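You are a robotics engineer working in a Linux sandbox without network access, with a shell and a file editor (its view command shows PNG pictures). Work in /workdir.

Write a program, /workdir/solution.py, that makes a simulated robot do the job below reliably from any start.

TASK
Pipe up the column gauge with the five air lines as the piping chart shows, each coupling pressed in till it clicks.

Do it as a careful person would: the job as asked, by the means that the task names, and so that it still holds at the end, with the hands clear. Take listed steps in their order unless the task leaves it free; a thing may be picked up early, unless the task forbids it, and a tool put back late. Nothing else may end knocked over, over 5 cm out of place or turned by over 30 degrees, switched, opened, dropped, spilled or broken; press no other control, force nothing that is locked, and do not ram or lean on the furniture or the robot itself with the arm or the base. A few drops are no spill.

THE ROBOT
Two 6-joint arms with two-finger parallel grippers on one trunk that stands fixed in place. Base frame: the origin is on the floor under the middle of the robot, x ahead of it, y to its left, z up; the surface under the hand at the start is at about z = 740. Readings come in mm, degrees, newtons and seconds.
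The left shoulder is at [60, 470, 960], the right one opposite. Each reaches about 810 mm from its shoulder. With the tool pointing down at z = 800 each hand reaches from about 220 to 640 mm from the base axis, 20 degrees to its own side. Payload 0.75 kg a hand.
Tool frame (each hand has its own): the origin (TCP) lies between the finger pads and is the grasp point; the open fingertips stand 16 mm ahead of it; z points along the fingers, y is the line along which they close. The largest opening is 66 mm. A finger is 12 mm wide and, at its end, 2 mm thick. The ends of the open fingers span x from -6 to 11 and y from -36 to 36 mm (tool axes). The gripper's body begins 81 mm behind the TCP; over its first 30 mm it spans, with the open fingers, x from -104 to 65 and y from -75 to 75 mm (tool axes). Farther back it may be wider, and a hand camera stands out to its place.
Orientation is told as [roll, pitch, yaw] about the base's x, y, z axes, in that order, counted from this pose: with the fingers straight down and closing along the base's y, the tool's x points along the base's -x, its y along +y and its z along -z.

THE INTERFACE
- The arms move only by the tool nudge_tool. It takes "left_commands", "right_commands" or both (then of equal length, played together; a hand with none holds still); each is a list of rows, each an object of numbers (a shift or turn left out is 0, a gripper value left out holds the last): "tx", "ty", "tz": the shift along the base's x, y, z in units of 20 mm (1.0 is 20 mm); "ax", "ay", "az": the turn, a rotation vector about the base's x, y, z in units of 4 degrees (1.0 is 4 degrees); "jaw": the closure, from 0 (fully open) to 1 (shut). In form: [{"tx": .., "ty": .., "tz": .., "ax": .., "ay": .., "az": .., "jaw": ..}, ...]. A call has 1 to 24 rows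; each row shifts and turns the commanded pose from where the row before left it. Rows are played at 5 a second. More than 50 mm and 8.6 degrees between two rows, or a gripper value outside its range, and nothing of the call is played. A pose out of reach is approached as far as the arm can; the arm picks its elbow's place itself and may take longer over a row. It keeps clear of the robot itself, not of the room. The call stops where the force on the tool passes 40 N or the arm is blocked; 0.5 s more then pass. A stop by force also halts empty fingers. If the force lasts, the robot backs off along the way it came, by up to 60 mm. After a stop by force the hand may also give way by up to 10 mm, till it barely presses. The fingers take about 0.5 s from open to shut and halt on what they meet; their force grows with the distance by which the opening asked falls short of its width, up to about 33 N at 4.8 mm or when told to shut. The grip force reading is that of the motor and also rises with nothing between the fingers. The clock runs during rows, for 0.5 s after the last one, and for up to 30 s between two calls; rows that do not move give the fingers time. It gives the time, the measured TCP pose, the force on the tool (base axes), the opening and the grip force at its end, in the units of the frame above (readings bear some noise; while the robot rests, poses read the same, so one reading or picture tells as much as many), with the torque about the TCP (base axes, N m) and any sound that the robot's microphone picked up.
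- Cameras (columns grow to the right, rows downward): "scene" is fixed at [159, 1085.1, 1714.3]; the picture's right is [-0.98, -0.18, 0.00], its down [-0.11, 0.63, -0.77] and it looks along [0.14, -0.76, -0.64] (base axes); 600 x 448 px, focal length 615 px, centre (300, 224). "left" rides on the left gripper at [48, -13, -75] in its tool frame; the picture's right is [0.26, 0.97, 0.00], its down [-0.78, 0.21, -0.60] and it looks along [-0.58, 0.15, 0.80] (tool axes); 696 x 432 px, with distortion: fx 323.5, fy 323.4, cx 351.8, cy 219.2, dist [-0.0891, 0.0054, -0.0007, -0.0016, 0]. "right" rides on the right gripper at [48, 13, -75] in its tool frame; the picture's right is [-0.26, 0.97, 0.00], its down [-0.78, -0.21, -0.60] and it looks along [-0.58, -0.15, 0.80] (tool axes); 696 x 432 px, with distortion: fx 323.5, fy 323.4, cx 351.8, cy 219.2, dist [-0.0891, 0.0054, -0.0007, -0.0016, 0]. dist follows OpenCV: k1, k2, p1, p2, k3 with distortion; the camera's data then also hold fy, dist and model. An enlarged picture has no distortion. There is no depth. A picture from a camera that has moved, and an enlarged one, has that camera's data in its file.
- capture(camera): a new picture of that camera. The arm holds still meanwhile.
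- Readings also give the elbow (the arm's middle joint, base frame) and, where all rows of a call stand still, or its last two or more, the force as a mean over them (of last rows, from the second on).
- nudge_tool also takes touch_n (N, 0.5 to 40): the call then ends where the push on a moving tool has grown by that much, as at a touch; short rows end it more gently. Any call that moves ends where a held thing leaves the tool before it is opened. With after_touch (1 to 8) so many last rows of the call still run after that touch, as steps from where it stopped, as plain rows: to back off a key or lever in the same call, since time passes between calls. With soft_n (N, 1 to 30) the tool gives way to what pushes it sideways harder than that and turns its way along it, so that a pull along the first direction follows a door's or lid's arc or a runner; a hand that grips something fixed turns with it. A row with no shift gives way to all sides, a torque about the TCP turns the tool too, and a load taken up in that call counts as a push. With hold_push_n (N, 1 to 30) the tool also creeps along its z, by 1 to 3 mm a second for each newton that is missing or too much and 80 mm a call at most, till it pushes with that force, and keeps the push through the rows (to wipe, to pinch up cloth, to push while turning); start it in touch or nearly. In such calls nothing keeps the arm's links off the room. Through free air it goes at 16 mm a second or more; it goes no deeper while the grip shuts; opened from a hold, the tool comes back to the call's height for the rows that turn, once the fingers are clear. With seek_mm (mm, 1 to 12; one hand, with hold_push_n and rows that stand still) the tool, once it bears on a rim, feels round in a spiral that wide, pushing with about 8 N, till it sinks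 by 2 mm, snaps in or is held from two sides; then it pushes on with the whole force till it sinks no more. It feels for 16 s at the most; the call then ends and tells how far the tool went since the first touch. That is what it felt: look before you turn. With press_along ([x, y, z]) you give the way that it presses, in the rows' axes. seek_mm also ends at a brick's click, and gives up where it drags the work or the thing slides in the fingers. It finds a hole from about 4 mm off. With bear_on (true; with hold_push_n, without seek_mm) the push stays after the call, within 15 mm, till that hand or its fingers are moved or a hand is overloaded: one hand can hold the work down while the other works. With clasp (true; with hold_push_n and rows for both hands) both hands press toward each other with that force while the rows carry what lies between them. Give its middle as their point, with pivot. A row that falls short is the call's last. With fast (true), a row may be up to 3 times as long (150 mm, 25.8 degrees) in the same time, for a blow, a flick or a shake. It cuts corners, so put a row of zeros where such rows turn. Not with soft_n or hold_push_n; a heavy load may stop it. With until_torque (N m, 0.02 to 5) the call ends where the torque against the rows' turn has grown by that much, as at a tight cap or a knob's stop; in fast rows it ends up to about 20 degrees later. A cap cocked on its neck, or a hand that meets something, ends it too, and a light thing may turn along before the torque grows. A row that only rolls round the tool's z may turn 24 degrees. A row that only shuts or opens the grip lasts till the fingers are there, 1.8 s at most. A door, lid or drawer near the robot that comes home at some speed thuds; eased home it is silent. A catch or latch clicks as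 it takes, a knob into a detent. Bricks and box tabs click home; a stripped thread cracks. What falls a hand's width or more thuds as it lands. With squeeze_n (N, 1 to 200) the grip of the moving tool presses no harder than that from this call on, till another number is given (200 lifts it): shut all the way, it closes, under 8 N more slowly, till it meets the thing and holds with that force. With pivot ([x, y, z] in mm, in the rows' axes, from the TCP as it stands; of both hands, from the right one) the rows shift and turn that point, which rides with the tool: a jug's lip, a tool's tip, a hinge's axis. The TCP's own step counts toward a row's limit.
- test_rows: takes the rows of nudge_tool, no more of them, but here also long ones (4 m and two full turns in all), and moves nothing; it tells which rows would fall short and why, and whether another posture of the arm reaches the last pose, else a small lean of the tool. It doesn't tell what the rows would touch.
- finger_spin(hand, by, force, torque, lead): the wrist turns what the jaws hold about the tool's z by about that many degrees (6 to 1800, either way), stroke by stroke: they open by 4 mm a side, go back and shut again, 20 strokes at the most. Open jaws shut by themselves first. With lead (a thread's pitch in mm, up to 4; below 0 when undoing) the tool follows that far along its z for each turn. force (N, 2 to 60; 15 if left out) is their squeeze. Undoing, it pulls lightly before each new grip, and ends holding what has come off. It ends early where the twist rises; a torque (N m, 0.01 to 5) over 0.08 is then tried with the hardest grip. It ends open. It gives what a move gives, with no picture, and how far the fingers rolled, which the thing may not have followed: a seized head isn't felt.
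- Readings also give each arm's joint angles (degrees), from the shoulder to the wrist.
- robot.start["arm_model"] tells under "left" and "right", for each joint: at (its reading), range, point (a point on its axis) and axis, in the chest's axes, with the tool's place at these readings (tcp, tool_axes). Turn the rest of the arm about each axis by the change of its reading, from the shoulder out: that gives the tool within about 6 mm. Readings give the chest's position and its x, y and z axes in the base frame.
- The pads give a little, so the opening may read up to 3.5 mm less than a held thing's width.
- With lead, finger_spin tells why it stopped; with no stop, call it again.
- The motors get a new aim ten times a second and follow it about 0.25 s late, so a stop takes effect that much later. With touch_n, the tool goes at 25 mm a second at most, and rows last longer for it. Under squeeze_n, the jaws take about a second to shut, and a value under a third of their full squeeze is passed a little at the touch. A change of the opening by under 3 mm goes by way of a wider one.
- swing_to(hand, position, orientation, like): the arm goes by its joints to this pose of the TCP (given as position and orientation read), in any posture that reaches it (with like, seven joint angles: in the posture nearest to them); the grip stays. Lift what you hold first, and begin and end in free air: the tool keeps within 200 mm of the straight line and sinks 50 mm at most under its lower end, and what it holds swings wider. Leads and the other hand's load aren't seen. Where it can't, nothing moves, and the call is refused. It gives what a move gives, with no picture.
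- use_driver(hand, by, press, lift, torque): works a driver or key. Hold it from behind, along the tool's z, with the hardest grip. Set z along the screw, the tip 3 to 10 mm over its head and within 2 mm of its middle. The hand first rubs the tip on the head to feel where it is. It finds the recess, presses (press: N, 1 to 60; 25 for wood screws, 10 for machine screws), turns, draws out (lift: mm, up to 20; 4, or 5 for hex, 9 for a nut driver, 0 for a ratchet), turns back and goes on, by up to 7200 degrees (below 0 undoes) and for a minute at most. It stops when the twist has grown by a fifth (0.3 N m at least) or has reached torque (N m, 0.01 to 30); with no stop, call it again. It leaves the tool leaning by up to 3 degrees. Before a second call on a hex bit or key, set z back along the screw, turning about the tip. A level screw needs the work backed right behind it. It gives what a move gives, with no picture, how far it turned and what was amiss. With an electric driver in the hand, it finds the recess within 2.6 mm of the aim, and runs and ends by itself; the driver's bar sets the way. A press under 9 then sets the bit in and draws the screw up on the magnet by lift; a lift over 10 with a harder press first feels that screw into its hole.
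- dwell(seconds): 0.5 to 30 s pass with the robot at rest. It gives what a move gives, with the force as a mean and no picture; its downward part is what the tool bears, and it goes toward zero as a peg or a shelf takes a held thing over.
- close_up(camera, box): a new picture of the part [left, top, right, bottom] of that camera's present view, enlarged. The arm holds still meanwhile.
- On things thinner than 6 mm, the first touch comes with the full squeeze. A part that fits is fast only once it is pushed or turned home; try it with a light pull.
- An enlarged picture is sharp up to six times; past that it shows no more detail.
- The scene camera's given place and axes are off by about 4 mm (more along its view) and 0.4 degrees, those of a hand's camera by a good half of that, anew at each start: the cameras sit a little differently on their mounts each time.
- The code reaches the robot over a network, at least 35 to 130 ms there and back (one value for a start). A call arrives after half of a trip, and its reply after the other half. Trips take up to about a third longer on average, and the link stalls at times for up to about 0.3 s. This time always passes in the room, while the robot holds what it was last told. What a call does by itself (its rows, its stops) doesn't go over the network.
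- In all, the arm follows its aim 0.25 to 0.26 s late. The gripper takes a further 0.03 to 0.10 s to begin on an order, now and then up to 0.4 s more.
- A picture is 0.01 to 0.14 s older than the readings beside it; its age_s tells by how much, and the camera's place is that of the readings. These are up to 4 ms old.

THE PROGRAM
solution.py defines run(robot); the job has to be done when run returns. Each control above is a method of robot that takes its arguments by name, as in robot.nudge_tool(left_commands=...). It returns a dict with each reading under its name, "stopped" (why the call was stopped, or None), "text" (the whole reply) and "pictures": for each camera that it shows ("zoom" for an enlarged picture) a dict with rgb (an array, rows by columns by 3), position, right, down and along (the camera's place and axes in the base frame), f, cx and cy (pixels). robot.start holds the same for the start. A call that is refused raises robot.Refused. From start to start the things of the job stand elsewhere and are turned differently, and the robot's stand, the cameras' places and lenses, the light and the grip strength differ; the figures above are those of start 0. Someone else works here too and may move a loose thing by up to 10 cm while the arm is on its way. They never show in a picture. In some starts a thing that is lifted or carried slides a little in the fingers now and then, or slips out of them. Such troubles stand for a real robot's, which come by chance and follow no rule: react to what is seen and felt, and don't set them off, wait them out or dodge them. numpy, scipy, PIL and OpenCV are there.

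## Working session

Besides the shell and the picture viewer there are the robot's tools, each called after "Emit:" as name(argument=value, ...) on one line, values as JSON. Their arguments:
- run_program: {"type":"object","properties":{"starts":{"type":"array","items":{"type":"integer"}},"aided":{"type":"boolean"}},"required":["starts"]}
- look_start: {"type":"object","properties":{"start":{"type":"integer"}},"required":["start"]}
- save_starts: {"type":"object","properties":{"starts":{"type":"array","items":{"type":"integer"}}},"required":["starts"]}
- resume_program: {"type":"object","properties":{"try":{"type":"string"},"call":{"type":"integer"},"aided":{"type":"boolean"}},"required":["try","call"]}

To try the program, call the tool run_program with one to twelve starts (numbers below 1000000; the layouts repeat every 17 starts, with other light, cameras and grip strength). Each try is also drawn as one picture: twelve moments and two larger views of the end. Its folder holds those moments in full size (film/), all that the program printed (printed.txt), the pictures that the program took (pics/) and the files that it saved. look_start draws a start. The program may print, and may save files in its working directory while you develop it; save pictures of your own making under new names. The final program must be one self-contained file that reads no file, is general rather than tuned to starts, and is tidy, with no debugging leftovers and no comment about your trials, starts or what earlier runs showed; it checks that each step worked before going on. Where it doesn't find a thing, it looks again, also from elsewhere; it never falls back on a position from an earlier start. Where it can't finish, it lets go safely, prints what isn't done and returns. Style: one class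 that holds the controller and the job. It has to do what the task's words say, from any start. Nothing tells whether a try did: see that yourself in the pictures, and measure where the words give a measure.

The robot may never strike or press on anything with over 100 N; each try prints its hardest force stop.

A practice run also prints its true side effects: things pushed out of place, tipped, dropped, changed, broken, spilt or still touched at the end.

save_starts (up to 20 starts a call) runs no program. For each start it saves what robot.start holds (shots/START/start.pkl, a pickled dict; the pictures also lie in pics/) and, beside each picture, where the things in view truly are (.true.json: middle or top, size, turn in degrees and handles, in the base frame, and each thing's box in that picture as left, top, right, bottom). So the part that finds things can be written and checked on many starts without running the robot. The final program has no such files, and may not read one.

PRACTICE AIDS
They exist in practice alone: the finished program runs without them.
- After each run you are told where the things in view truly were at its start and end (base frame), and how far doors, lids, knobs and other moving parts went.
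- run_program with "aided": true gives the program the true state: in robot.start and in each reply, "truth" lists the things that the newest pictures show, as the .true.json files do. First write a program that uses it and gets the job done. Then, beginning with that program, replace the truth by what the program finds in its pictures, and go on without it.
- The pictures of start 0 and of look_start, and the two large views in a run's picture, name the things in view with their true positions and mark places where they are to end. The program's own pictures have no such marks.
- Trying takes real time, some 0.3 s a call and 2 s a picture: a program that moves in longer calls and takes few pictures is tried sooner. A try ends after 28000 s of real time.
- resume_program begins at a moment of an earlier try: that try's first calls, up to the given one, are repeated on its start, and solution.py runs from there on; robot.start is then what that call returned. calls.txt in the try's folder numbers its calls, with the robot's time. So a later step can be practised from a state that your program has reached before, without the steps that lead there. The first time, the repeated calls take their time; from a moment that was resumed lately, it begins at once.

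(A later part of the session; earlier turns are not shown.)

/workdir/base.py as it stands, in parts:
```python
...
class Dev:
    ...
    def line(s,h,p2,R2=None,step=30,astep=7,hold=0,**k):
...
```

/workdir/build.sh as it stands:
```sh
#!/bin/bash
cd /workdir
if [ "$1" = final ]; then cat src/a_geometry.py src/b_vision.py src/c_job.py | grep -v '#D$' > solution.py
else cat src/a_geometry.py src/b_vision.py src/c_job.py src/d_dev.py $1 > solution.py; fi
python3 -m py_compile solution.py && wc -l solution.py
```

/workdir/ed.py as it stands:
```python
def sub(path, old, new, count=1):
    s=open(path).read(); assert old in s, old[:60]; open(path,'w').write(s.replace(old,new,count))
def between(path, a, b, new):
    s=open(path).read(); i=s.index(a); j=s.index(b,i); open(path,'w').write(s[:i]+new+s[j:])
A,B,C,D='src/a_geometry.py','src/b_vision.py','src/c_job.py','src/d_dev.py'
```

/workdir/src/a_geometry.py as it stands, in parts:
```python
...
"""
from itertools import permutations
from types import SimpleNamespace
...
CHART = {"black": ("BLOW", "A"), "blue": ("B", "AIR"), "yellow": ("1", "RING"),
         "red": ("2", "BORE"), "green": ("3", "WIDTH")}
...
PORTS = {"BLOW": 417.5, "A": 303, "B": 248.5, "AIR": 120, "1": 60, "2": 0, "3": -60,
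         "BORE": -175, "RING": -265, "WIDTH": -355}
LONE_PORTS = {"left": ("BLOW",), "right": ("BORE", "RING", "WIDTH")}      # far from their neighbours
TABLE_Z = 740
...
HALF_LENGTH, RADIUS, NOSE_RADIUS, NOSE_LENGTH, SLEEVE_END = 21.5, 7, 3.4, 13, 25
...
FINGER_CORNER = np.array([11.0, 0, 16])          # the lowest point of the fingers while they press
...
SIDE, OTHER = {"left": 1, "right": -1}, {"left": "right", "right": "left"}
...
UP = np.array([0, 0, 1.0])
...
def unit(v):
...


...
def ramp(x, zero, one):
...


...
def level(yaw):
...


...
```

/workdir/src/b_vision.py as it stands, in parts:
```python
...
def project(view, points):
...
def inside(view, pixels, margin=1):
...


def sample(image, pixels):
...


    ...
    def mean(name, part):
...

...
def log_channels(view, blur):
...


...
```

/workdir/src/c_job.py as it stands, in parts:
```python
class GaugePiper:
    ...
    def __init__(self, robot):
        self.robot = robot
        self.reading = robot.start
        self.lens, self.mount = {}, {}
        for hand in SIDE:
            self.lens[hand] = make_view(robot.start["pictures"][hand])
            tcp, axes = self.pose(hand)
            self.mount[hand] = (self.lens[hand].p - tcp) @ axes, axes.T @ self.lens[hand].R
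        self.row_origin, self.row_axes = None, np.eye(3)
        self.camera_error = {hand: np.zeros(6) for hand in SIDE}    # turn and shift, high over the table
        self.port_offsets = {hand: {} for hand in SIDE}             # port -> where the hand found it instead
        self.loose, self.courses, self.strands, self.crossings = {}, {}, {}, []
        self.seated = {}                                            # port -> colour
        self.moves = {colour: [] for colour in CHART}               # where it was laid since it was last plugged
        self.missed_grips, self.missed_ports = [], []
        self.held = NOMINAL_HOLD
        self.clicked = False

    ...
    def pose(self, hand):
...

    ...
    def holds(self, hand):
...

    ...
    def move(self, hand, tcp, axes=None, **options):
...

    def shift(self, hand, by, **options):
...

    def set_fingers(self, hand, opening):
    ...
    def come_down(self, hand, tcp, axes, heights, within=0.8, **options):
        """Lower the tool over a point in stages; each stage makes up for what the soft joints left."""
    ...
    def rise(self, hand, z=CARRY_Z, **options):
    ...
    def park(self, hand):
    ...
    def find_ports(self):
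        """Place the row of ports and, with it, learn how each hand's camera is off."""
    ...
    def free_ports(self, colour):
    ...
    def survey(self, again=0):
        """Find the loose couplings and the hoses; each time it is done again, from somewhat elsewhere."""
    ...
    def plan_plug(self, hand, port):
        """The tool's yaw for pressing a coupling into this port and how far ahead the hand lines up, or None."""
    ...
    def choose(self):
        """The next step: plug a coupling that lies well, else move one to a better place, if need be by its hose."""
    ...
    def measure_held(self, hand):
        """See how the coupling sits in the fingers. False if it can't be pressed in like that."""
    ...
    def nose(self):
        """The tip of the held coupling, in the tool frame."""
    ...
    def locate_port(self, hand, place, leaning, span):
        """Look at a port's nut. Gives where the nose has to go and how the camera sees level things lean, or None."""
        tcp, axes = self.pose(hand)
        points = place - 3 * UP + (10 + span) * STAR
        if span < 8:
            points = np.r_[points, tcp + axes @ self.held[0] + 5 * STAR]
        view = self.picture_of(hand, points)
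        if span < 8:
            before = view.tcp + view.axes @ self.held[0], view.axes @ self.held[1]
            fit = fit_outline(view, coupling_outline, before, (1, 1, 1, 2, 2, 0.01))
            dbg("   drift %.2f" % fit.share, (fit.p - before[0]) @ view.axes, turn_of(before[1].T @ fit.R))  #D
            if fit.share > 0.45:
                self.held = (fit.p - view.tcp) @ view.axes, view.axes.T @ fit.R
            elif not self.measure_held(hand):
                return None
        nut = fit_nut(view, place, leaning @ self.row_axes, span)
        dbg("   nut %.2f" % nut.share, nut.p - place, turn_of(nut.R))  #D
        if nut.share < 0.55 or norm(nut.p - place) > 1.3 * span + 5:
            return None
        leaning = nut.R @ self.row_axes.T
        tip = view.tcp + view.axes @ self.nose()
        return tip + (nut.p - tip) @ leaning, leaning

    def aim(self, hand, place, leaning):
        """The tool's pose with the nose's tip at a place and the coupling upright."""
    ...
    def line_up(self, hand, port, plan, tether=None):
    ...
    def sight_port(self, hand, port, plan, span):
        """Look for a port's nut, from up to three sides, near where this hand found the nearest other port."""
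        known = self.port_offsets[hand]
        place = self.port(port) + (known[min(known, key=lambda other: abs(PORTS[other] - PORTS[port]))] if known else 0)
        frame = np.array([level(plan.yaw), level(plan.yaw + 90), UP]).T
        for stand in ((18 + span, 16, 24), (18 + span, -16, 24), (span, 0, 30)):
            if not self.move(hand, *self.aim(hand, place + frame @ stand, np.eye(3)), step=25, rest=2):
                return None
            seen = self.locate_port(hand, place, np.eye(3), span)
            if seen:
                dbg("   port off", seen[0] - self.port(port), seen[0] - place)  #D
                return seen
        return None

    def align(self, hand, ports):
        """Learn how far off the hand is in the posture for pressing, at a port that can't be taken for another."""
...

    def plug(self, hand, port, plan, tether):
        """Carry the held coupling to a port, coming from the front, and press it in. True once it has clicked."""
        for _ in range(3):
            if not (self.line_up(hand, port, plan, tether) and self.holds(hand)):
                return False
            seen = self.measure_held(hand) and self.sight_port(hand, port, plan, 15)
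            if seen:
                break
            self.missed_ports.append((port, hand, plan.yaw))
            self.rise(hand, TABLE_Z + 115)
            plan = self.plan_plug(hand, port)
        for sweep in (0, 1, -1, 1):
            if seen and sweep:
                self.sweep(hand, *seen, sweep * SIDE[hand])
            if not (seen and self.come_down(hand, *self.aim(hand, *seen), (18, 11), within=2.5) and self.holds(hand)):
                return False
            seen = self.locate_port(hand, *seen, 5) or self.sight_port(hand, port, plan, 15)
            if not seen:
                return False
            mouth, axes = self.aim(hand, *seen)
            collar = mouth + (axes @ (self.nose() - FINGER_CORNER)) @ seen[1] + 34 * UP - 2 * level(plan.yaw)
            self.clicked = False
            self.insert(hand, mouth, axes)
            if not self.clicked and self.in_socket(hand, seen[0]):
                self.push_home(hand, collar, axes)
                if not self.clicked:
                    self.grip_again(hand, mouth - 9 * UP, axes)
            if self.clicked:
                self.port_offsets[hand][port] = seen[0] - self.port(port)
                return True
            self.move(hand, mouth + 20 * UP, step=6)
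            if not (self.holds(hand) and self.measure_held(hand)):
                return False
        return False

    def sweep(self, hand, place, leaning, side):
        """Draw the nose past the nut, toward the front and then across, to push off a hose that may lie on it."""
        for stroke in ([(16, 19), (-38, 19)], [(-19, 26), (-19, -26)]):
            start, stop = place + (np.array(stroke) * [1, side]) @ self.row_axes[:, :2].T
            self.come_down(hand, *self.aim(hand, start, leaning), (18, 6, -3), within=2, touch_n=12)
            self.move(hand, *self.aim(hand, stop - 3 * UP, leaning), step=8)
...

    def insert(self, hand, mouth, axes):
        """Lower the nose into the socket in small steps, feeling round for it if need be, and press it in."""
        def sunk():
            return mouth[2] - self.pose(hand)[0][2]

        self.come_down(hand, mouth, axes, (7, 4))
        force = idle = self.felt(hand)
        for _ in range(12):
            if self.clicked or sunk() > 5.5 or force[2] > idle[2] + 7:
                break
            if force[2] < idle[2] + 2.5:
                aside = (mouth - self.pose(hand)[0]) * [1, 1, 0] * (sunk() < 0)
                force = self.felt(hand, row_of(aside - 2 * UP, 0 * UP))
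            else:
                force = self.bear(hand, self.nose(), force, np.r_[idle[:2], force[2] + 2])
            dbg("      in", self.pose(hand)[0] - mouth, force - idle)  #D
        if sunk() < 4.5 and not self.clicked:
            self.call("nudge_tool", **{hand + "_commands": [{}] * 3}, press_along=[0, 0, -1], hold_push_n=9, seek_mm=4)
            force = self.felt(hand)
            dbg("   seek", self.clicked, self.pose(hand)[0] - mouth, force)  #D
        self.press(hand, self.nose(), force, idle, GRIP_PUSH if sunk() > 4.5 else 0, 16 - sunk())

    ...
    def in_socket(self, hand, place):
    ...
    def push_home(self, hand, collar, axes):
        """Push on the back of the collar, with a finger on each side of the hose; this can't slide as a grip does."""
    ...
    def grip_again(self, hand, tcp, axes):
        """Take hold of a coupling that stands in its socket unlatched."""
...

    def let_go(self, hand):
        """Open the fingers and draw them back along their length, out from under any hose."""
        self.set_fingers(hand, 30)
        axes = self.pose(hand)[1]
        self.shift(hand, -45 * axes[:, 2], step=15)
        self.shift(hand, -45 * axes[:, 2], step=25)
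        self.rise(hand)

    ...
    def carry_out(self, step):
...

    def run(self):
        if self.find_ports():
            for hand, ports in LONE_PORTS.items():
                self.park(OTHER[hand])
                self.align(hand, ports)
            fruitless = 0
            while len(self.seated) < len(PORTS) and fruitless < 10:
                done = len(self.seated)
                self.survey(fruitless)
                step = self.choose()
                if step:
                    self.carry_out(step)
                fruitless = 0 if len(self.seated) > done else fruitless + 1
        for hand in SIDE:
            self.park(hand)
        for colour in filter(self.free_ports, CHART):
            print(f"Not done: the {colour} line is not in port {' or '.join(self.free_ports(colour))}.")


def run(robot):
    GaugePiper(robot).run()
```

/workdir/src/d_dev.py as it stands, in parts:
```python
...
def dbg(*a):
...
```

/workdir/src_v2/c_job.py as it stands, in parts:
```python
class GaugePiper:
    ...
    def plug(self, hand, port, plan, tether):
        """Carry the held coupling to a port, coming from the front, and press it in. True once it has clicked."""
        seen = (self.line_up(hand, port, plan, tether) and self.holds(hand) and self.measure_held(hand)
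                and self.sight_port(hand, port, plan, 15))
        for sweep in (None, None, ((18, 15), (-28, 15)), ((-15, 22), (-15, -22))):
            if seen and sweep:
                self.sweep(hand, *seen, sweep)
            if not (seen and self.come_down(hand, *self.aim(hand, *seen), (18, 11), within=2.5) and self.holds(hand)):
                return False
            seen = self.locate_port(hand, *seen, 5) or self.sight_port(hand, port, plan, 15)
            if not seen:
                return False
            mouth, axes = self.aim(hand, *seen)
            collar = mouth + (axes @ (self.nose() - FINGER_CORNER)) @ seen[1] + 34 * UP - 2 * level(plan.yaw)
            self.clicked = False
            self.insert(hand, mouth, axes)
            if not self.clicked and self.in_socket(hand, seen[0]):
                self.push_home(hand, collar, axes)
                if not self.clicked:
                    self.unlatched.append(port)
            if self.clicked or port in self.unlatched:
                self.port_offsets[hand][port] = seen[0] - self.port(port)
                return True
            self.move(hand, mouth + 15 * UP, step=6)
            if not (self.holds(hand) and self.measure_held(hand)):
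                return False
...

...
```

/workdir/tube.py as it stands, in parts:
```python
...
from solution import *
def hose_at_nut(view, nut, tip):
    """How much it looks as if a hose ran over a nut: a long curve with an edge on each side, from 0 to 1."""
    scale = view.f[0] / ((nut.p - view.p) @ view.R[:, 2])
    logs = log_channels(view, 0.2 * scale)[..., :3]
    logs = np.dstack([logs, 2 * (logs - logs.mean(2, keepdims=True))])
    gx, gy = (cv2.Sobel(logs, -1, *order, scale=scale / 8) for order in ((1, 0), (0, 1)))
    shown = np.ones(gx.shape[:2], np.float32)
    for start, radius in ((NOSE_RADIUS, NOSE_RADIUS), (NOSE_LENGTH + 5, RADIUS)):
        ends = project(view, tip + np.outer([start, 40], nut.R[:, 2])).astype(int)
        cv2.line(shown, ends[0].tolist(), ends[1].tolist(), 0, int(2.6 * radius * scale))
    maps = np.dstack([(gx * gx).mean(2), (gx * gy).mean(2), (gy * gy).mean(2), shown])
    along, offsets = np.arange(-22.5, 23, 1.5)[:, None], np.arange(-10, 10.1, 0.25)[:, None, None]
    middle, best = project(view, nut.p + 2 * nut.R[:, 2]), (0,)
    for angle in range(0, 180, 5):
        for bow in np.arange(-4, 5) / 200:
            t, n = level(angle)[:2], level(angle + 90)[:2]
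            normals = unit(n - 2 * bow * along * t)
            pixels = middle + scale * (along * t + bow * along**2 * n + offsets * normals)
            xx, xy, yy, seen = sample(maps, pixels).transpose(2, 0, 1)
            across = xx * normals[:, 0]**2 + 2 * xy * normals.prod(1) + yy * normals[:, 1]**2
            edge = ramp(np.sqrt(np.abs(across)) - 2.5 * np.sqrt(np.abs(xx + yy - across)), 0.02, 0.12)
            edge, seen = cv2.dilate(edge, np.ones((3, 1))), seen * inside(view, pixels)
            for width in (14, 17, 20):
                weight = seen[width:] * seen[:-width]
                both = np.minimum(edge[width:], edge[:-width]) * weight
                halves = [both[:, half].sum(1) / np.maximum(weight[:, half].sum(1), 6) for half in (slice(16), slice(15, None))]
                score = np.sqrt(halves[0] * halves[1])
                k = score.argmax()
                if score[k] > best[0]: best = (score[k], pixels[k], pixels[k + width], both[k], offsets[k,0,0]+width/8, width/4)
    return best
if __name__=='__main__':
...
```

View /workdir/v/m.jpg

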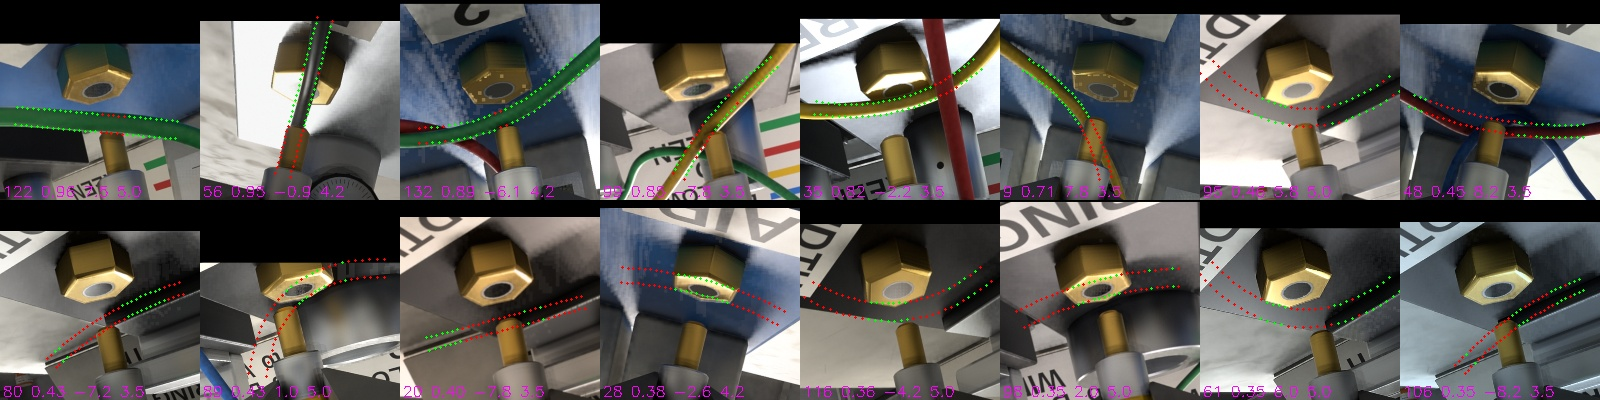

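```bash
cd /workdir && python3 - <<'E'
from ed import *
s=open(B).read()
s+='''

def hose_at_nut(view, nut, tip):
    """How much it looks as if a hose ran over a nut: a long curve with an edge on each side, from 0 to 1."""
    scale = view.f[0] / ((nut.p - view.p) @ view.R[:, 2])
    logs = log_channels(view, 0.2 * scale)[..., :3]
    logs = np.dstack([logs, 2 * (logs - logs.mean(2, keepdims=True))])
    gx, gy = (cv2.Sobel(logs, -1, *order, scale=scale / 8) for order in ((1, 0), (0, 1)))
    shown = np.ones(gx.shape[:2], np.float32)          # all but the held coupling
    for start, radius in ((NOSE_RADIUS, NOSE_RADIUS), (NOSE_LENGTH + 5, RADIUS)):
        ends = project(view, tip + np.outer([start, 40], nut.R[:, 2])).astype(int)
        cv2.line(shown, *ends.tolist(), 0, int(2.6 * radius * scale))
    maps = np.dstack([(gx * gx).mean(2), (gx * gy).mean(2), (gy * gy).mean(2), shown])
    along, offsets = np.arange(-22.5, 23, 1.5)[:, None], np.arange(-10, 10.1, 0.25)[:, None, None]
    middle, best = project(view, nut.p + 2 * nut.R[:, 2]), 0
    for angle, bow in product(range(0, 180, 5), np.arange(-4, 5) / 200):
        t, n = level(angle)[:2], level(angle + 90)[:2]
        normals = unit(n - 2 * bow * along * t)
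        pixels = middle + scale * (along * t + bow * along**2 * n + offsets * normals)
        xx, xy, yy, seen = sample(maps, pixels).transpose(2, 0, 1)
        across = xx * normals[:, 0]**2 + 2 * xy * normals.prod(1) + yy * normals[:, 1]**2
        edge = ramp(np.sqrt(np.abs(across)) - 2.5 * np.sqrt(np.abs(xx + yy - across)), 0.02, 0.12)
        edge, seen = cv2.dilate(edge, np.ones((3, 1))), seen * inside(view, pixels)
        for width in (14, 17, 20):
            weight = seen[width:] * seen[:-width]
            both = np.minimum(edge[width:], edge[:-width]) * weight
            halves = [both[:, half].sum(1) / np.maximum(weight[:, half].sum(1), 6) for half in (slice(16), slice(15, None))]
            best = max(best, np.sqrt(halves[0] * halves[1]).max())
    return best
'''
open(B,'w').write(s)
sub(A,'from itertools import permutations','from itertools import permutations, product')
sub(C,'''        self.missed_grips, self.missed_ports = [], []
''','''        self.missed_grips, self.missed_ports = [], []
        self.unlatched = {}                                         # port -> how to push on its coupling again
''')
sub(C,'''        """Look at a port's nut. Gives where the nose has to go and how the camera sees level things lean, or None."""''',
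'''        """Look at a port's nut: where the nose has to go, how level things seem to lean, if a hose is in the way."""''')
sub(C,'''        return tip + (nut.p - tip) @ leaning, leaning
''','''        covered = span < 20 and hose_at_nut(view, nut, tip)
        if covered > 0.45: dbg("   covered %.2f" % covered)  #D
        return SimpleNamespace(p=tip + (nut.p - tip) @ leaning, leaning=leaning, covered=covered > 0.62)
''')
sub(C,'''                dbg("   port off", seen[0] - self.port(port), seen[0] - place)  #D''','''                dbg("   port off", seen.p - self.port(port), seen.p - place)  #D''')
sub(C,'''            if seen:
                self.port_offsets[hand][port] = seen[0] - self.port(port)
''','''            if seen:
                self.port_offsets[hand][port] = seen.p - self.port(port)
''')
between(C,'    def plug(self, hand, port, plan, tether):','    def insert(self, hand, mouth, axes):','''    def plug(self, hand, port, plan, tether):
        """Carry the held coupling to a port, coming from the front, and press it in. True if it stays there."""
        sweeps, presses, tried = 0, 0, any(miss[0] == port for miss in self.missed_ports)
        for _ in range(3):
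            if not (self.line_up(hand, port, plan, tether) and self.holds(hand)):
                return False
            seen = self.measure_held(hand) and self.sight_port(hand, port, plan, 15)
            if seen:
                break
            self.missed_ports.append((port, hand, plan.yaw))
            self.rise(hand, TABLE_Z + 115)
            plan = self.plan_plug(hand, port)
        while seen and presses < 4:
            if not (self.come_down(hand, *self.aim(hand, seen.p, seen.leaning), (18, 11), within=2.5) and self.holds(hand)):
                return False
            seen = self.locate_port(hand, seen.p, seen.leaning, 5) or self.sight_port(hand, port, plan, 15)
            if not seen or seen.covered and sweeps >= 3 and not tried:
                return False
            if seen.covered and sweeps < 3 or presses > sweeps + 1:
                self.sweep(hand, seen, (-1)**sweeps * SIDE[hand])
                sweeps += 1
            elif self.press_in(hand, port, plan, seen):
                self.port_offsets[hand][port] = seen.p - self.port(port)
                return True
            elif not (self.holds(hand) and self.measure_held(hand)):
                return False
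            else:
                presses += 1
        return False

    def sweep(self, hand, seen, side):
        """Draw the nose past the nut, toward the front and then across, to push off a hose that lies on it."""
        for stroke in ([(17, 18), (-38, 18)], [(-19, 22), (-19, -23)]):
            start, stop = seen.p + (np.array(stroke) * [1, side]) @ self.row_axes[:, :2].T
            self.come_down(hand, *self.aim(hand, start, seen.leaning), (18, 6, -3), within=2, touch_n=12)
            self.move(hand, *self.aim(hand, stop - 3 * UP, seen.leaning), step=8)
            self.shift(hand, 22 * UP, step=10)
        dbg("   swept", side)  #D

    def press_in(self, hand, port, plan, seen):
        """Press the coupling in by the grip, then by its collar; if it doesn't click, draw it out. True if it is in."""
        mouth, axes = self.aim(hand, seen.p, seen.leaning)
        collar = mouth + (axes @ (self.nose() - FINGER_CORNER)) @ seen.leaning + 34 * UP - 2 * level(plan.yaw)
        self.clicked = False
        self.insert(hand, mouth, axes)
        started = not self.clicked and self.in_socket(hand, seen.p)
        if started:
            self.push_home(hand, collar, axes)
        if self.clicked:
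            return True
        if started:
            self.grip_again(hand, mouth - 9 * UP, axes)
        self.move(hand, mouth + 12 * UP, step=6)
        dbg("   pulled", self.pose(hand)[0] - mouth, self.reading[hand + "_contact_force"])  #D
        if started and self.holds(hand) and self.pose(hand)[0][2] < mouth[2] + 1 and self.in_socket(hand, seen.p):
            self.move(hand, self.pose(hand)[0] - 15 * UP, step=6)
            self.unlatched[port] = hand, plan, collar, axes
        return port in self.unlatched

''')
sub(C,'''    def let_go(self, hand):
''','''    def latch(self, port):
        """Push once more on a coupling that stuck in its socket; what was caught under it may be gone by now."""
        hand, plan, collar, axes = self.unlatched[port]
        self.park(OTHER[hand])
        self.set_fingers(hand, 36)
        self.clicked = False
        if self.line_up(hand, port, plan) and self.move(hand, collar + 12 * UP, axes, step=15):
            self.push_home(hand, collar, axes)
        self.let_go(hand)
        if self.clicked:
            del self.unlatched[port]

    def let_go(self, hand):
''')
sub(C,'''        for hand in SIDE:
            self.park(hand)
        for colour''','''            for port in list(self.unlatched):
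                self.latch(port)
        for hand in SIDE:
            self.park(hand)
        for port in self.unlatched:
            print(f"Not done: the coupling in port {port} has not clicked.")
        for colour''')
E
grep -n "def move\b" -A3 src/c_job.py | head -5
```

```text
63:    def move(self, hand, tcp, axes=None, **options):
64-        return self.play({hand: [(tcp, self.pose(hand)[1] if axes is None else axes)]}, **options)
65-
66-    def shift(self, hand, by, **options):
```

```bash
cd /workdir && python3 - <<'E'
from ed import *
sub(C,'''        self.move(hand, mouth + 12 * UP, step=6)''','''        self.move(hand, mouth + 15 * UP, step=6)''')
sub(C,'''        if started and self.holds(hand) and self.pose(hand)[0][2] < mouth[2] + 1 and self.in_socket(hand, seen.p):
            self.move(hand, self.pose(hand)[0] - 15 * UP, step=6)
''','''        if started and self.holds(hand) and self.in_socket(hand, seen.p):
            self.shift(hand, -12 * UP, step=6)
''')
between(C,'    def run(self):','def run(robot):','''    def pipe_up(self):
        for hand, ports in LONE_PORTS.items():
            self.park(OTHER[hand])
            self.align(hand, ports)
        fruitless = 0
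        while len(self.seated) < len(PORTS) and fruitless < 10:
            done = len(self.seated)
            self.survey(fruitless)
            step = self.choose()
            if step:
                self.carry_out(step)
            fruitless = 0 if len(self.seated) > done else fruitless + 1
        for port in list(self.unlatched):
            self.latch(port)

    def run(self):
        try:
            if self.find_ports():
                self.pipe_up()
            else:
                print("The row of ports was not found.")
        except self.robot.Refused as refusal:
            print(f"The robot refused a call: {refusal}")
            for hand in filter(self.holds, SIDE):
                self.let_go(hand)
        for hand in SIDE:
            self.park(hand)
        for port in self.unlatched:
            print(f"Not done: the coupling in port {port} has not clicked.")
        for colour in filter(self.free_ports, CHART):
            print(f"Not done: the {colour} line is not in port {' or '.join(self.free_ports(colour))}.")


''')
E
./build.sh && tail -5 src/c_job.py
```

```text
1550 solution.py
            print(f"Not done: the {colour} line is not in port {' or '.join(self.free_ports(colour))}.")


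def run(robot):
    GaugePiper(robot).run()
```

Emit:
run_program(starts=[10,13,14,15,16,35,36,37,45,46,22,26], aided=true)

```text
start 10: the program ran to its end; ended at 973 s after 798 calls; force stops 0; side effects: none; picture: runs/023_start10/film.png
truly, at the start (base frame, mm): black air line middle [330.0, 219.0, 743.0]; black coupling middle [328.0, 390.0, 747.0], turned -1.0 degrees; black coupling middle [333.0, 47.0, 747.0], turned -2.0 degrees; blue air line middle [342.0, -240.0, 743.0]; blue coupling middle [298.0, -64.0, 747.0], turned 9.0 degrees; blue coupling middle [381.0, -417.0, 747.0], turned 8.0 degrees; yellow air line middle [452.0, -98.0, 742.0]; yellow coupling middle [493.0, 176.0, 747.0], turned -24.0 degrees; yellow coupling middle [450.0, -378.0, 747.0], turned -2.0 degrees; red air line middle [365.0, 66.0, 743.0]; red coupling middle [369.0, 277.0, 747.0], turned -1.0 degrees; red coupling middle [334.0, -141.0, 747.0], turned -18.0 degrees; green air line middle [394.0, -20.0, 745.0]; green coupling middle [445.0, 246.0, 747.0], turned -13.0 degrees; green coupling middle [320.0, -280.0, 747.0], turned 157.0 degrees
truly, at the end (base frame, mm): black air line middle [575.0, 249.0, 866.0]; black coupling middle [540.0, 300.0, 789.0], turned 5.0 degrees; black coupling middle [540.0, 185.0, 789.0], turned -180.0 degrees; blue air line middle [584.0, 70.0, 860.0]; blue coupling middle [540.0, 130.0, 789.0], turned -36.0 degrees; blue coupling middle [540.0, 0.0, 789.0], turned -178.0 degrees; yellow air line middle [539.0, -224.0, 801.0]; yellow coupling middle [540.0, -60.0, 789.0], turned 3.0 degrees; yellow coupling middle [540.0, -385.0, 789.0], turned 160.0 degrees; red air line middle [575.0, -206.0,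 887.0]; red coupling middle [540.0, -120.0, 789.0], turned 33.0 degrees; red coupling middle [540.0, -295.0, 789.0], turned 166.0 degrees; green air line middle [549.0, -330.0, 820.0]; green coupling middle [540.0, -180.0, 789.0], turned 87.0 degrees; green coupling middle [540.0, -475.0, 789.0], turned 44.0 degrees
RESULT 10 misses 1 1

start 13: the program ran to its end; ended at 1014 s after 829 calls; force stops 0; side effects: none; picture: runs/023_start13/film.png
truly, at the start (base frame, mm): black air line middle [368.0, 214.0, 743.0]; black coupling middle [354.0, 385.0, 747.0], turned 3.0 degrees; black coupling middle [382.0, 43.0, 747.0], turned -2.0 degrees; blue air line middle [342.0, -115.0, 745.0]; blue coupling middle [407.0, 26.0, 747.0], turned 121.0 degrees; blue coupling middle [363.0, -290.0, 747.0], turned 8.0 degrees; yellow air line middle [470.0, 0.0, 742.0]; yellow coupling middle [468.0, 282.0, 747.0], turned -2.0 degrees; yellow coupling middle [471.0, -281.0, 747.0], turned -2.0 degrees; red air line middle [314.0, 11.0, 744.0]; red coupling middle [282.0, 220.0, 747.0], turned 9.0 degrees; red coupling middle [315.0, -197.0, 747.0], turned 172.0 degrees; green air line middle [431.0, -54.0, 742.0]; green coupling middle [436.0, 217.0, 747.0], turned -4.0 degrees; green coupling middle [426.0, -326.0, 747.0], turned -4.0 degrees
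truly, at the end (base frame, mm): black air line middle [568.0, 349.0, 872.0]; black coupling middle [540.0, 400.0, 789.0], turned 26.0 degrees; black coupling middle [540.0, 285.0, 789.0], turned -170.0 degrees; blue air line middle [525.0, 108.0, 821.0]; blue coupling middle [540.0, 100.0, 789.0], turned 27.0 degrees; blue coupling middle [540.0, 230.0, 789.0], turned 122.0 degrees; yellow air line middle [534.0, -163.0, 806.0]; yellow coupling middle [540.0, 40.0, 789.0], turned -165.0 degrees; yellow coupling middle [540.0, -285.0, 789.0], turned 170.0 degrees; red air line middle [530.0, -51.0, 820.0]; red coupling middle [540.0, -20.0, 789.0], turned 20.0 degrees; red coupling middle [540.0, -195.0, 789.0], turned 144.0 degrees; green air line middle [595.0, -252.0, 818.0]; green coupling middle [540.0, -80.0, 789.0], turned 2.0 degrees; green coupling middle [540.0, -375.0, 789.0], turned 162.0 degrees
RESULT 10 misses 0 0

start 14: the program ran to its end; ended at 1117 s after 899 calls; force stops 0; side effects: none; picture: runs/023_start14/film.png
truly, at the start (base frame, mm): black air line middle [379.0, 209.0, 743.0]; black coupling middle [332.0, 374.0, 747.0], turned 14.0 degrees; black coupling middle [426.0, 44.0, 747.0], turned 13.0 degrees; blue air line middle [314.0, -273.0, 743.0]; blue coupling middle [285.0, -94.0, 747.0], turned 7.0 degrees; blue coupling middle [342.0, -453.0, 747.0], turned 7.0 degrees; yellow air line middle [449.0, -24.0, 742.0]; yellow coupling middle [441.0, 257.0, 747.0], turned -1.0 degrees; yellow coupling middle [458.0, -305.0, 747.0], turned -1.0 degrees; red air line middle [359.0, 54.0, 743.0]; red coupling middle [336.0, 264.0, 747.0], turned 5.0 degrees; red coupling middle [381.0, -157.0, 747.0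], turned 5.0 degrees; green air line middle [384.0, -71.0, 742.0]; green coupling middle [373.0, 200.0, 747.0], turned -1.0 degrees; green coupling middle [395.0, -342.0, 747.0], turned 0.0 degrees
truly, at the end (base frame, mm): black air line middle [568.0, 347.0, 872.0]; black coupling middle [540.0, 400.0, 789.0], turned 20.0 degrees; black coupling middle [540.0, 285.0, 789.0], turned -176.0 degrees; blue air line middle [539.0, 173.0, 883.0]; blue coupling middle [540.0, 230.0, 789.0], turned -9.0 degrees; blue coupling middle [540.0, 100.0, 789.0], turned -133.0 degrees; yellow air line middle [517.0, -142.0, 785.0]; yellow coupling middle [540.0, 40.0, 789.0], turned -74.0 degrees; yellow coupling middle [540.0, -285.0, 789.0], turned -177.0 degrees; red air line middle [565.0, -112.0, 889.0]; red coupling middle [540.0, -20.0, 789.0], turned -15.0 degrees; red coupling middle [540.0, -195.0, 789.0], turned -153.0 degrees; green air line middle [533.0, -238.0, 808.0]; green coupling middle [540.0, -80.0, 790.0], turned 7.0 degrees; green coupling middle [540.0, -375.0, 789.0], turned 160.0 degrees
RESULT 10 misses 0 1

start 15: the program ran to its end; ended at 1120 s after 934 calls; force stops 0; side effects: none; picture: runs/023_start15/film.png
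truly, at the start (base frame, mm): black air line middle [353.0, 243.0, 743.0]; black coupling middle [393.0, 410.0, 747.0], turned -17.0 degrees; black coupling middle [312.0, 77.0, 747.0], turned -8.0 degrees; blue air line middle [363.0, -239.0, 743.0]; blue coupling middle [325.0, -61.0, 747.0], turned 10.0 degrees; blue coupling middle [401.0, -416.0, 747.0], turned 10.0 degrees; yellow air line middle [441.0, -33.0, 743.0]; yellow coupling middle [446.0, 242.0, 747.0], turned 172.0 degrees; yellow coupling middle [454.0, -312.0, 747.0], turned 0.0 degrees; red air line middle [345.0, 35.0, 744.0]; red coupling middle [275.0, 232.0, 747.0], turned 31.0 degrees; red coupling middle [369.0, -174.0, 747.0], turned -176.0 degrees; green air line middle [444.0, 128.0, 743.0]; green coupling middle [452.0, 396.0, 747.0], turned -9.0 degrees; green coupling middle [414.0, -136.0, 747.0], turned -16.0 degrees
truly, at the end (base frame, mm): black air line middle [563.0, 347.0, 875.0]; black coupling middle [540.0, 400.0, 789.0], turned 51.0 degrees; black coupling middle [540.0, 285.0, 790.0], turned -175.0 degrees; blue air line middle [568.0, 154.0, 874.0]; blue coupling middle [540.0, 230.0, 789.0], turned 3.0 degrees; blue coupling middle [540.0, 100.0, 789.0], turned 176.0 degrees; yellow air line middle [512.0, -90.0, 788.0]; yellow coupling middle [540.0, 40.0, 789.0], turned -5.0 degrees; yellow coupling middle [540.0, -285.0, 790.0], turned -180.0 degrees; red air line middle [585.0, -111.0, 856.0]; red coupling middle [540.0, -20.0, 789.0], turned 17.0 degrees; red coupling middle [540.0, -195.0, 789.0], turned -78.0 degrees; green air line middle [523.0, -220.0, 810.0]; green coupling middle [540.0, -80.0, 789.0], turned 35.0 degrees; green coupling middle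 [540.0, -375.0, 789.0], turned 164.0 degrees
RESULT 10 misses 0 0

start 16: the program ran to its end; ended at 988 s after 824 calls; force stops 0; side effects: none; picture: runs/023_start16/film.png
truly, at the start (base frame, mm): black air line middle [420.0, 138.0, 743.0]; black coupling middle [451.0, 306.0, 747.0], turned -12.0 degrees; black coupling middle [408.0, -33.0, 747.0], turned 1.0 degrees; blue air line middle [319.0, -284.0, 743.0]; blue coupling middle [335.0, -103.0, 747.0], turned -7.0 degrees; blue coupling middle [302.0, -464.0, 747.0], turned -7.0 degrees; yellow air line middle [439.0, -55.0, 742.0]; yellow coupling middle [443.0, 227.0, 747.0], turned -5.0 degrees; yellow coupling middle [440.0, -336.0, 747.0], turned -1.0 degrees; red air line middle [359.0, 31.0, 743.0]; red coupling middle [342.0, 240.0, 747.0], turned -3.0 degrees; red coupling middle [380.0, -177.0, 747.0], turned -4.0 degrees; green air line middle [370.0, -17.0, 743.0]; green coupling middle [397.0, 253.0, 747.0], turned -11.0 degrees; green coupling middle [339.0, -287.0, 747.0], turned -10.0 degrees
truly, at the end (base frame, mm): black air line middle [549.0, 271.0, 819.0]; black coupling middle [540.0, 235.0, 789.0], turned 8.0 degrees; black coupling middle [540.0, 350.0, 789.0], turned -48.0 degrees; blue air line middle [544.0, 87.0, 811.0]; blue coupling middle [540.0, 180.0, 789.0], turned 97.0 degrees; blue coupling middle [540.0, 50.0, 789.0], turned -161.0 degrees; yellow air line middle [525.0, -198.0, 788.0]; yellow coupling middle [540.0, -10.0, 789.0], turned -57.0 degrees; yellow coupling middle [540.0, -335.0, 789.0], turned 166.0 degrees; red air line middle [578.0, -164.0, 880.0]; red coupling middle [540.0, -70.0, 789.0], turned 2.0 degrees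; red coupling middle [540.0, -245.0, 789.0], turned 175.0 degrees; green air line middle [526.0, -288.0, 804.0]; green coupling middle [540.0, -130.0, 789.0], turned -29.0 degrees; green coupling middle [540.0, -425.0, 789.0], turned 146.0 degrees
RESULT 10 misses 1 0

start 35: the program ran to its end; ended at 1107 s after 891 calls; force stops 0; side effects: none; picture: runs/023_start35/film.png
truly, at the start (base frame, mm): black air line middle [364.0, 326.0, 744.0]; black coupling middle [377.0, 497.0, 747.0], turned -5.0 degrees; black coupling middle [335.0, 158.0, 747.0], turned -27.0 degrees; blue air line middle [323.0, 1.0, 743.0]; blue coupling middle [289.0, 179.0, 747.0], turned 9.0 degrees; blue coupling middle [357.0, -177.0, 747.0], turned 9.0 degrees; yellow air line middle [432.0, 27.0, 742.0]; yellow coupling middle [468.0, 306.0, 747.0], turned -12.0 degrees; yellow coupling middle [397.0, -252.0, 747.0], turned -12.0 degrees; red air line middle [416.0, 214.0, 744.0]; red coupling middle [452.0, 422.0, 747.0], turned -14.0 degrees; red coupling middle [358.0, 12.0, 747.0], turned -61.0 degrees; green air line middle [380.0, 174.0, 742.0]; green coupling middle [331.0, 439.0, 747.0], turned 3.0 degrees; green coupling middle [405.0, -95.0, 747.0], turned 0.0 degrees
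truly, at the end (base frame, mm): black air line middle [553.0, 442.0, 879.0]; black coupling middle [540.0, 500.0, 789.0], turned -28.0 degrees; black coupling middle [540.0, 385.0, 790.0], turned -158.0 degrees; blue air line middle [572.0, 251.0, 870.0]; blue coupling middle [540.0, 330.0, 789.0], turned 16.0 degrees; blue coupling middle [540.0, 200.0, 789.0], turned 159.0 degrees; yellow air line middle [601.0, -51.0, 863.0]; yellow coupling middle [540.0, 140.0, 789.0], turned 8.0 degrees; yellow coupling middle [540.0, -185.0, 789.0], turned 172.0 degrees; red air line middle [517.0, 31.0, 811.0]; red coupling middle [540.0, -95.0, 789.0], turned 63.0 degrees; red coupling middle [540.0, 80.0, 789.0], turned -179.0 degrees; green air line middle [520.0, -84.0, 795.0]; green coupling middle [540.0, -275.0, 789.0], turned -8.0 degrees; green coupling middle [540.0, 20.0, 789.0], turned 178.0 degrees
RESULT 10 misses 0 0

start 36: the program ran to its end; ended at 1013 s after 843 calls; force stops 0; side effects: none; picture: runs/023_start36/film.png
truly, at the start (base frame, mm): black air line middle [363.0, 237.0, 743.0]; black coupling middle [394.0, 406.0, 747.0], turned -19.0 degrees; black coupling middle [331.0, 69.0, 747.0], turned -15.0 degrees; blue air line middle [377.0, -252.0, 743.0]; blue coupling middle [382.0, -70.0, 747.0], turned -3.0 degrees; blue coupling middle [373.0, -433.0, 747.0], turned -3.0 degrees; yellow air line middle [359.0, -6.0, 742.0]; yellow coupling middle [399.0, 273.0, 747.0], turned -15.0 degrees; yellow coupling middle [319.0, -284.0, 747.0], turned -14.0 degrees; red air line middle [321.0, 178.0, 743.0]; red coupling middle [338.0, 389.0, 747.0], turned -6.0 degrees; red coupling middle [304.0, -32.0, 747.0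], turned -6.0 degrees; green air line middle [370.0, -6.0, 744.0]; green coupling middle [357.0, 264.0, 747.0], turned -82.0 degrees; green coupling middle [359.0, -277.0, 747.0], turned -5.0 degrees
truly, at the end (base frame, mm): black air line middle [493.0, 299.0, 821.0]; black coupling middle [490.0, 285.0, 789.0], turned 2.0 degrees; black coupling middle [490.0, 400.0, 789.0], turned -147.0 degrees; blue air line middle [491.0, 123.0, 836.0]; blue coupling middle [490.0, 230.0, 789.0], turned -6.0 degrees; blue coupling middle [490.0, 100.0, 789.0], turned -153.0 degrees; yellow air line middle [504.0, -84.0, 848.0]; yellow coupling middle [490.0, 40.0, 789.0], turned 0.0 degrees; yellow coupling middle [490.0, -285.0, 789.0], turned -121.0 degrees; red air line middle [471.0, -60.0, 826.0]; red coupling middle [490.0, -20.0, 789.0], turned 0.0 degrees; red coupling middle [490.0, -195.0, 789.0], turned -144.0 degrees; green air line middle [570.0, -232.0, 842.0]; green coupling middle [490.0, -80.0, 789.0], turned 2.0 degrees; green coupling middle [490.0, -375.0, 789.0], turned 155.0 degrees
RESULT 10 misses 0 0

start 37: the program ran to its end; ended at 1131 s after 956 calls; force stops 0; side effects: none; picture: runs/023_start37/film.png
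truly, at the start (base frame, mm): black air line middle [414.0, 229.0, 743.0]; black coupling middle [453.0, 396.0, 747.0], turned -15.0 degrees; black coupling middle [375.0, 62.0, 747.0], turned -16.0 degrees; blue air line middle [427.0, -252.0, 743.0]; blue coupling middle [480.0, -79.0, 747.0], turned -19.0 degrees; blue coupling middle [371.0, -425.0, 747.0], turned -26.0 degrees; yellow air line middle [509.0, -159.0, 742.0]; yellow coupling middle [517.0, 122.0, 747.0], turned -4.0 degrees; yellow coupling middle [500.0, -441.0, 747.0], turned -4.0 degrees; red air line middle [419.0, -29.0, 743.0]; red coupling middle [428.0, 182.0, 747.0], turned -2.0 degrees; red coupling middle [391.0, -237.0, 747.0], turned -16.0 degrees; green air line middle [448.0, -51.0, 743.0]; green coupling middle [468.0, 220.0, 747.0], turned -5.0 degrees; green coupling middle [430.0, -321.0, 747.0], turned -8.0 degrees
truly, at the end (base frame, mm): black air line middle [612.0, 250.0, 874.0]; black coupling middle [589.0, 300.0, 789.0], turned 41.0 degrees; black coupling middle [590.0, 185.0, 789.0], turned -172.0 degrees; blue air line middle [570.0, 27.0, 824.0]; blue coupling middle [590.0, 130.0, 790.0], turned 7.0 degrees; blue coupling middle [590.0, 0.0, 789.0], turned -170.0 degrees; yellow air line middle [594.0, -253.0, 809.0]; yellow coupling middle [590.0, -60.0, 789.0], turned -90.0 degrees; yellow coupling middle [590.0, -385.0, 789.0], turned 160.0 degrees; red air line middle [625.0, -197.0, 885.0]; red coupling middle [590.0, -120.0, 789.0], turned 30.0 degrees; red coupling middle [590.0, -295.0, 789.0], turned 163.0 degrees; green air line middle [595.0, -308.0, 818.0]; green coupling middle [590.0, -180.0, 790.0], turned 25.0 degrees; green coupling middle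 [590.0, -475.0, 789.0], turned 149.0 degrees
RESULT 10 misses 0 0

start 45: the program ran to its end; ended at 987 s after 840 calls; force stops 0; side effects: none; picture: runs/023_start45/film.png
truly, at the start (base frame, mm): black air line middle [432.0, 254.0, 743.0]; black coupling middle [442.0, 425.0, 747.0], turned -6.0 degrees; black coupling middle [421.0, 82.0, 747.0], turned -6.0 degrees; blue air line middle [383.0, -252.0, 744.0]; blue coupling middle [320.0, -83.0, 747.0], turned -77.0 degrees; blue coupling middle [447.0, -422.0, 747.0], turned 17.0 degrees; yellow air line middle [450.0, -11.0, 742.0]; yellow coupling middle [448.0, 271.0, 747.0], turned -2.0 degrees; yellow coupling middle [452.0, -292.0, 747.0], turned -2.0 degrees; red air line middle [347.0, -42.0, 743.0]; red coupling middle [351.0, 169.0, 747.0], turned -5.0 degrees; red coupling middle [327.0, -252.0, 747.0], turned -6.0 degrees; green air line middle [377.0, 15.0, 743.0]; green coupling middle [385.0, 286.0, 747.0], turned -4.0 degrees; green coupling middle [366.0, -256.0, 747.0], turned -155.0 degrees
truly, at the end (base frame, mm): black air line middle [565.0, 297.0, 873.0]; black coupling middle [539.0, 350.0, 789.0], turned 36.0 degrees; black coupling middle [540.0, 235.0, 789.0], turned -180.0 degrees; blue air line middle [542.0, 113.0, 882.0]; blue coupling middle [540.0, 180.0, 789.0], turned 55.0 degrees; blue coupling middle [540.0, 50.0, 789.0], turned -164.0 degrees; yellow air line middle [523.0, -196.0, 790.0]; yellow coupling middle [540.0, -10.0, 789.0], turned -53.0 degrees; yellow coupling middle [540.0, -335.0, 789.0], turned 169.0 degrees; red air line middle [563.0, -174.0, 889.0]; red coupling middle [540.0, -70.0, 789.0], turned -31.0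 degrees; red coupling middle [540.0, -245.0, 789.0], turned 176.0 degrees; green air line middle [524.0, -301.0, 787.0]; green coupling middle [540.0, -130.0, 789.0], turned -61.0 degrees; green coupling middle [540.0, -425.0, 789.0], turned 150.0 degrees
RESULT 10 misses 0 0

start 46: the program ran to its end; ended at 988 s after 882 calls; force stops 0; side effects: none; picture: runs/023_start46/film.png
truly, at the start (base frame, mm): black air line middle [286.0, 245.0, 743.0]; black coupling middle [284.0, 417.0, 747.0], turned -2.0 degrees; black coupling middle [288.0, 74.0, 747.0], turned -2.0 degrees; blue air line middle [405.0, -182.0, 745.0]; blue coupling middle [449.0, -8.0, 747.0], turned 166.0 degrees; blue coupling middle [386.0, -362.0, 747.0], turned -6.0 degrees; yellow air line middle [458.0, -18.0, 742.0]; yellow coupling middle [472.0, 263.0, 747.0], turned -5.0 degrees; yellow coupling middle [445.0, -299.0, 747.0], turned -5.0 degrees; red air line middle [399.0, 126.0, 744.0]; red coupling middle [351.0, 331.0, 747.0], turned 6.0 degrees; red coupling middle [436.0, -79.0, 747.0], turned -178.0 degrees; green air line middle [392.0, 25.0, 742.0]; green coupling middle [430.0, 293.0, 747.0], turned -8.0 degrees; green coupling middle [354.0, -243.0, 747.0], turned -14.0 degrees
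truly, at the end (base frame, mm): black air line middle [561.0, 354.0, 872.0]; black coupling middle [540.0, 400.0, 789.0], turned 53.0 degrees; black coupling middle [540.0, 285.0, 789.0], turned -175.0 degrees; blue air line middle [522.0, 106.0, 800.0]; blue coupling middle [481.0, -57.0, 747.0], turned -7.0 degrees; blue coupling middle [540.0, 230.0, 790.0], turned -142.0 degrees; yellow air line middle [557.0, -97.0, 817.0]; yellow coupling middle [540.0, 40.0, 789.0], turned 5.0 degrees; yellow coupling middle [540.0, -285.0, 789.0], turned -123.0 degrees; red air line middle [540.0, -89.0, 823.0]; red coupling middle [540.0, -20.0, 789.0], turned -36.0 degrees; red coupling middle [540.0, -195.0, 789.0], turned 74.0 degrees; green air line middle [536.0, -232.0, 816.0]; green coupling middle [540.0, -80.0, 789.0], turned 36.0 degrees; green coupling middle [540.0, -375.0, 789.0], turned 162.0 degrees
Not done: the blue line is not in port AIR.
RESULT 9 misses 0 3

start 22: the program ran to its end; ended at 1291 s after 1060 calls; force stops 0; side effects: none; picture: runs/023_start22/film.png
truly, at the start (base frame, mm): black air line middle [346.0, 295.0, 743.0]; black coupling middle [369.0, 465.0, 747.0], turned -7.0 degrees; black coupling middle [325.0, 124.0, 747.0], turned -6.0 degrees; blue air line middle [307.0, -182.0, 743.0]; blue coupling middle [323.0, -2.0, 747.0], turned -11.0 degrees; blue coupling middle [292.0, -363.0, 747.0], turned -9.0 degrees; yellow air line middle [450.0, -27.0, 742.0]; yellow coupling middle [468.0, 254.0, 747.0], turned -6.0 degrees; yellow coupling middle [432.0, -308.0, 747.0], turned -6.0 degrees; red air line middle [329.0, -86.0, 745.0]; red coupling middle [346.0, 29.0, 747.0], turned -84.0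 degrees; red coupling middle [376.0, -252.0, 747.0], turned 171.0 degrees; green air line middle [404.0, 59.0, 744.0]; green coupling middle [433.0, 328.0, 747.0], turned -7.0 degrees; green coupling middle [414.0, -207.0, 747.0], turned -154.0 degrees
truly, at the end (base frame, mm): black air line middle [564.0, 352.0, 873.0]; black coupling middle [540.0, 400.0, 789.0], turned 65.0 degrees; black coupling middle [540.0, 285.0, 789.0], turned -163.0 degrees; blue air line middle [569.0, 155.0, 874.0]; blue coupling middle [540.0, 230.0, 789.0], turned 14.0 degrees; blue coupling middle [540.0, 100.0, 789.0], turned -175.0 degrees; yellow air line middle [533.0, -137.0, 806.0]; yellow coupling middle [540.0, 40.0, 789.0], turned 7.0 degrees; yellow coupling middle [540.0, -285.0, 789.0], turned 121.0 degrees; red air line middle [506.0, -104.0, 807.0]; red coupling middle [540.0, -20.0, 789.0], turned 145.0 degrees; red coupling middle [540.0, -195.0, 789.0], turned 140.0 degrees; green air line middle [501.0, -201.0, 804.0]; green coupling middle [540.0, -80.0, 789.0], turned -94.0 degrees; green coupling middle [540.0, -375.0, 789.0], turned -174.0 degrees
RESULT 10 misses 0 2

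start 26: the program ran to its end; ended at 906 s after 754 calls; force stops 0; side effects: none; picture: runs/023_start26/film.png
truly, at the start (base frame, mm): black air line middle [334.0, 140.0, 743.0]; black coupling middle [343.0, 311.0, 747.0], turned -5.0 degrees; black coupling middle [334.0, -32.0, 747.0], turned 1.0 degrees; blue air line middle [392.0, -306.0, 745.0]; blue coupling middle [326.0, -138.0, 747.0], turned -69.0 degrees; blue coupling middle [466.0, -471.0, 747.0], turned 20.0 degrees; yellow air line middle [452.0, -38.0, 742.0]; yellow coupling middle [458.0, 244.0, 747.0], turned -4.0 degrees; yellow coupling middle [445.0, -319.0, 747.0], turned -4.0 degrees; red air line middle [366.0, -110.0, 744.0]; red coupling middle [440.0, 81.0, 747.0], turned 2.0 degrees; red coupling middle [347.0, -319.0, 747.0], turned 1.0 degrees; green air line middle [385.0, -72.0, 742.0]; green coupling middle [391.0, 199.0, 747.0], turned -4.0 degrees; green coupling middle [368.0, -341.0, 747.0], turned -7.0 degrees
truly, at the end (base frame, mm): black air line middle [562.0, 250.0, 874.0]; black coupling middle [540.0, 300.0, 789.0], turned 43.0 degrees; black coupling middle [540.0, 185.0, 789.0], turned -175.0 degrees; blue air line middle [558.0, 80.0, 876.0]; blue coupling middle [540.0, 130.0, 789.0], turned 3.0 degrees; blue coupling middle [540.0, 0.0, 789.0], turned -173.0 degrees; yellow air line middle [528.0, -252.0, 795.0]; yellow coupling middle [540.0, -60.0, 789.0], turned -58.0 degrees; yellow coupling middle [540.0, -385.0, 789.0], turned 161.0 degrees; red air line middle [575.0, -202.0, 886.0]; red coupling middle [540.0, -120.0, 790.0], turned 63.0 degrees; red coupling middle [540.0, -295.0, 789.0], turned 168.0 degrees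; green air line middle [565.0, -336.0, 821.0]; green coupling middle [540.0, -180.0, 789.0], turned -2.0 degrees; green coupling middle [540.0, -475.0, 789.0], turned 145.0 degrees
RESULT 10 misses 0 0
```

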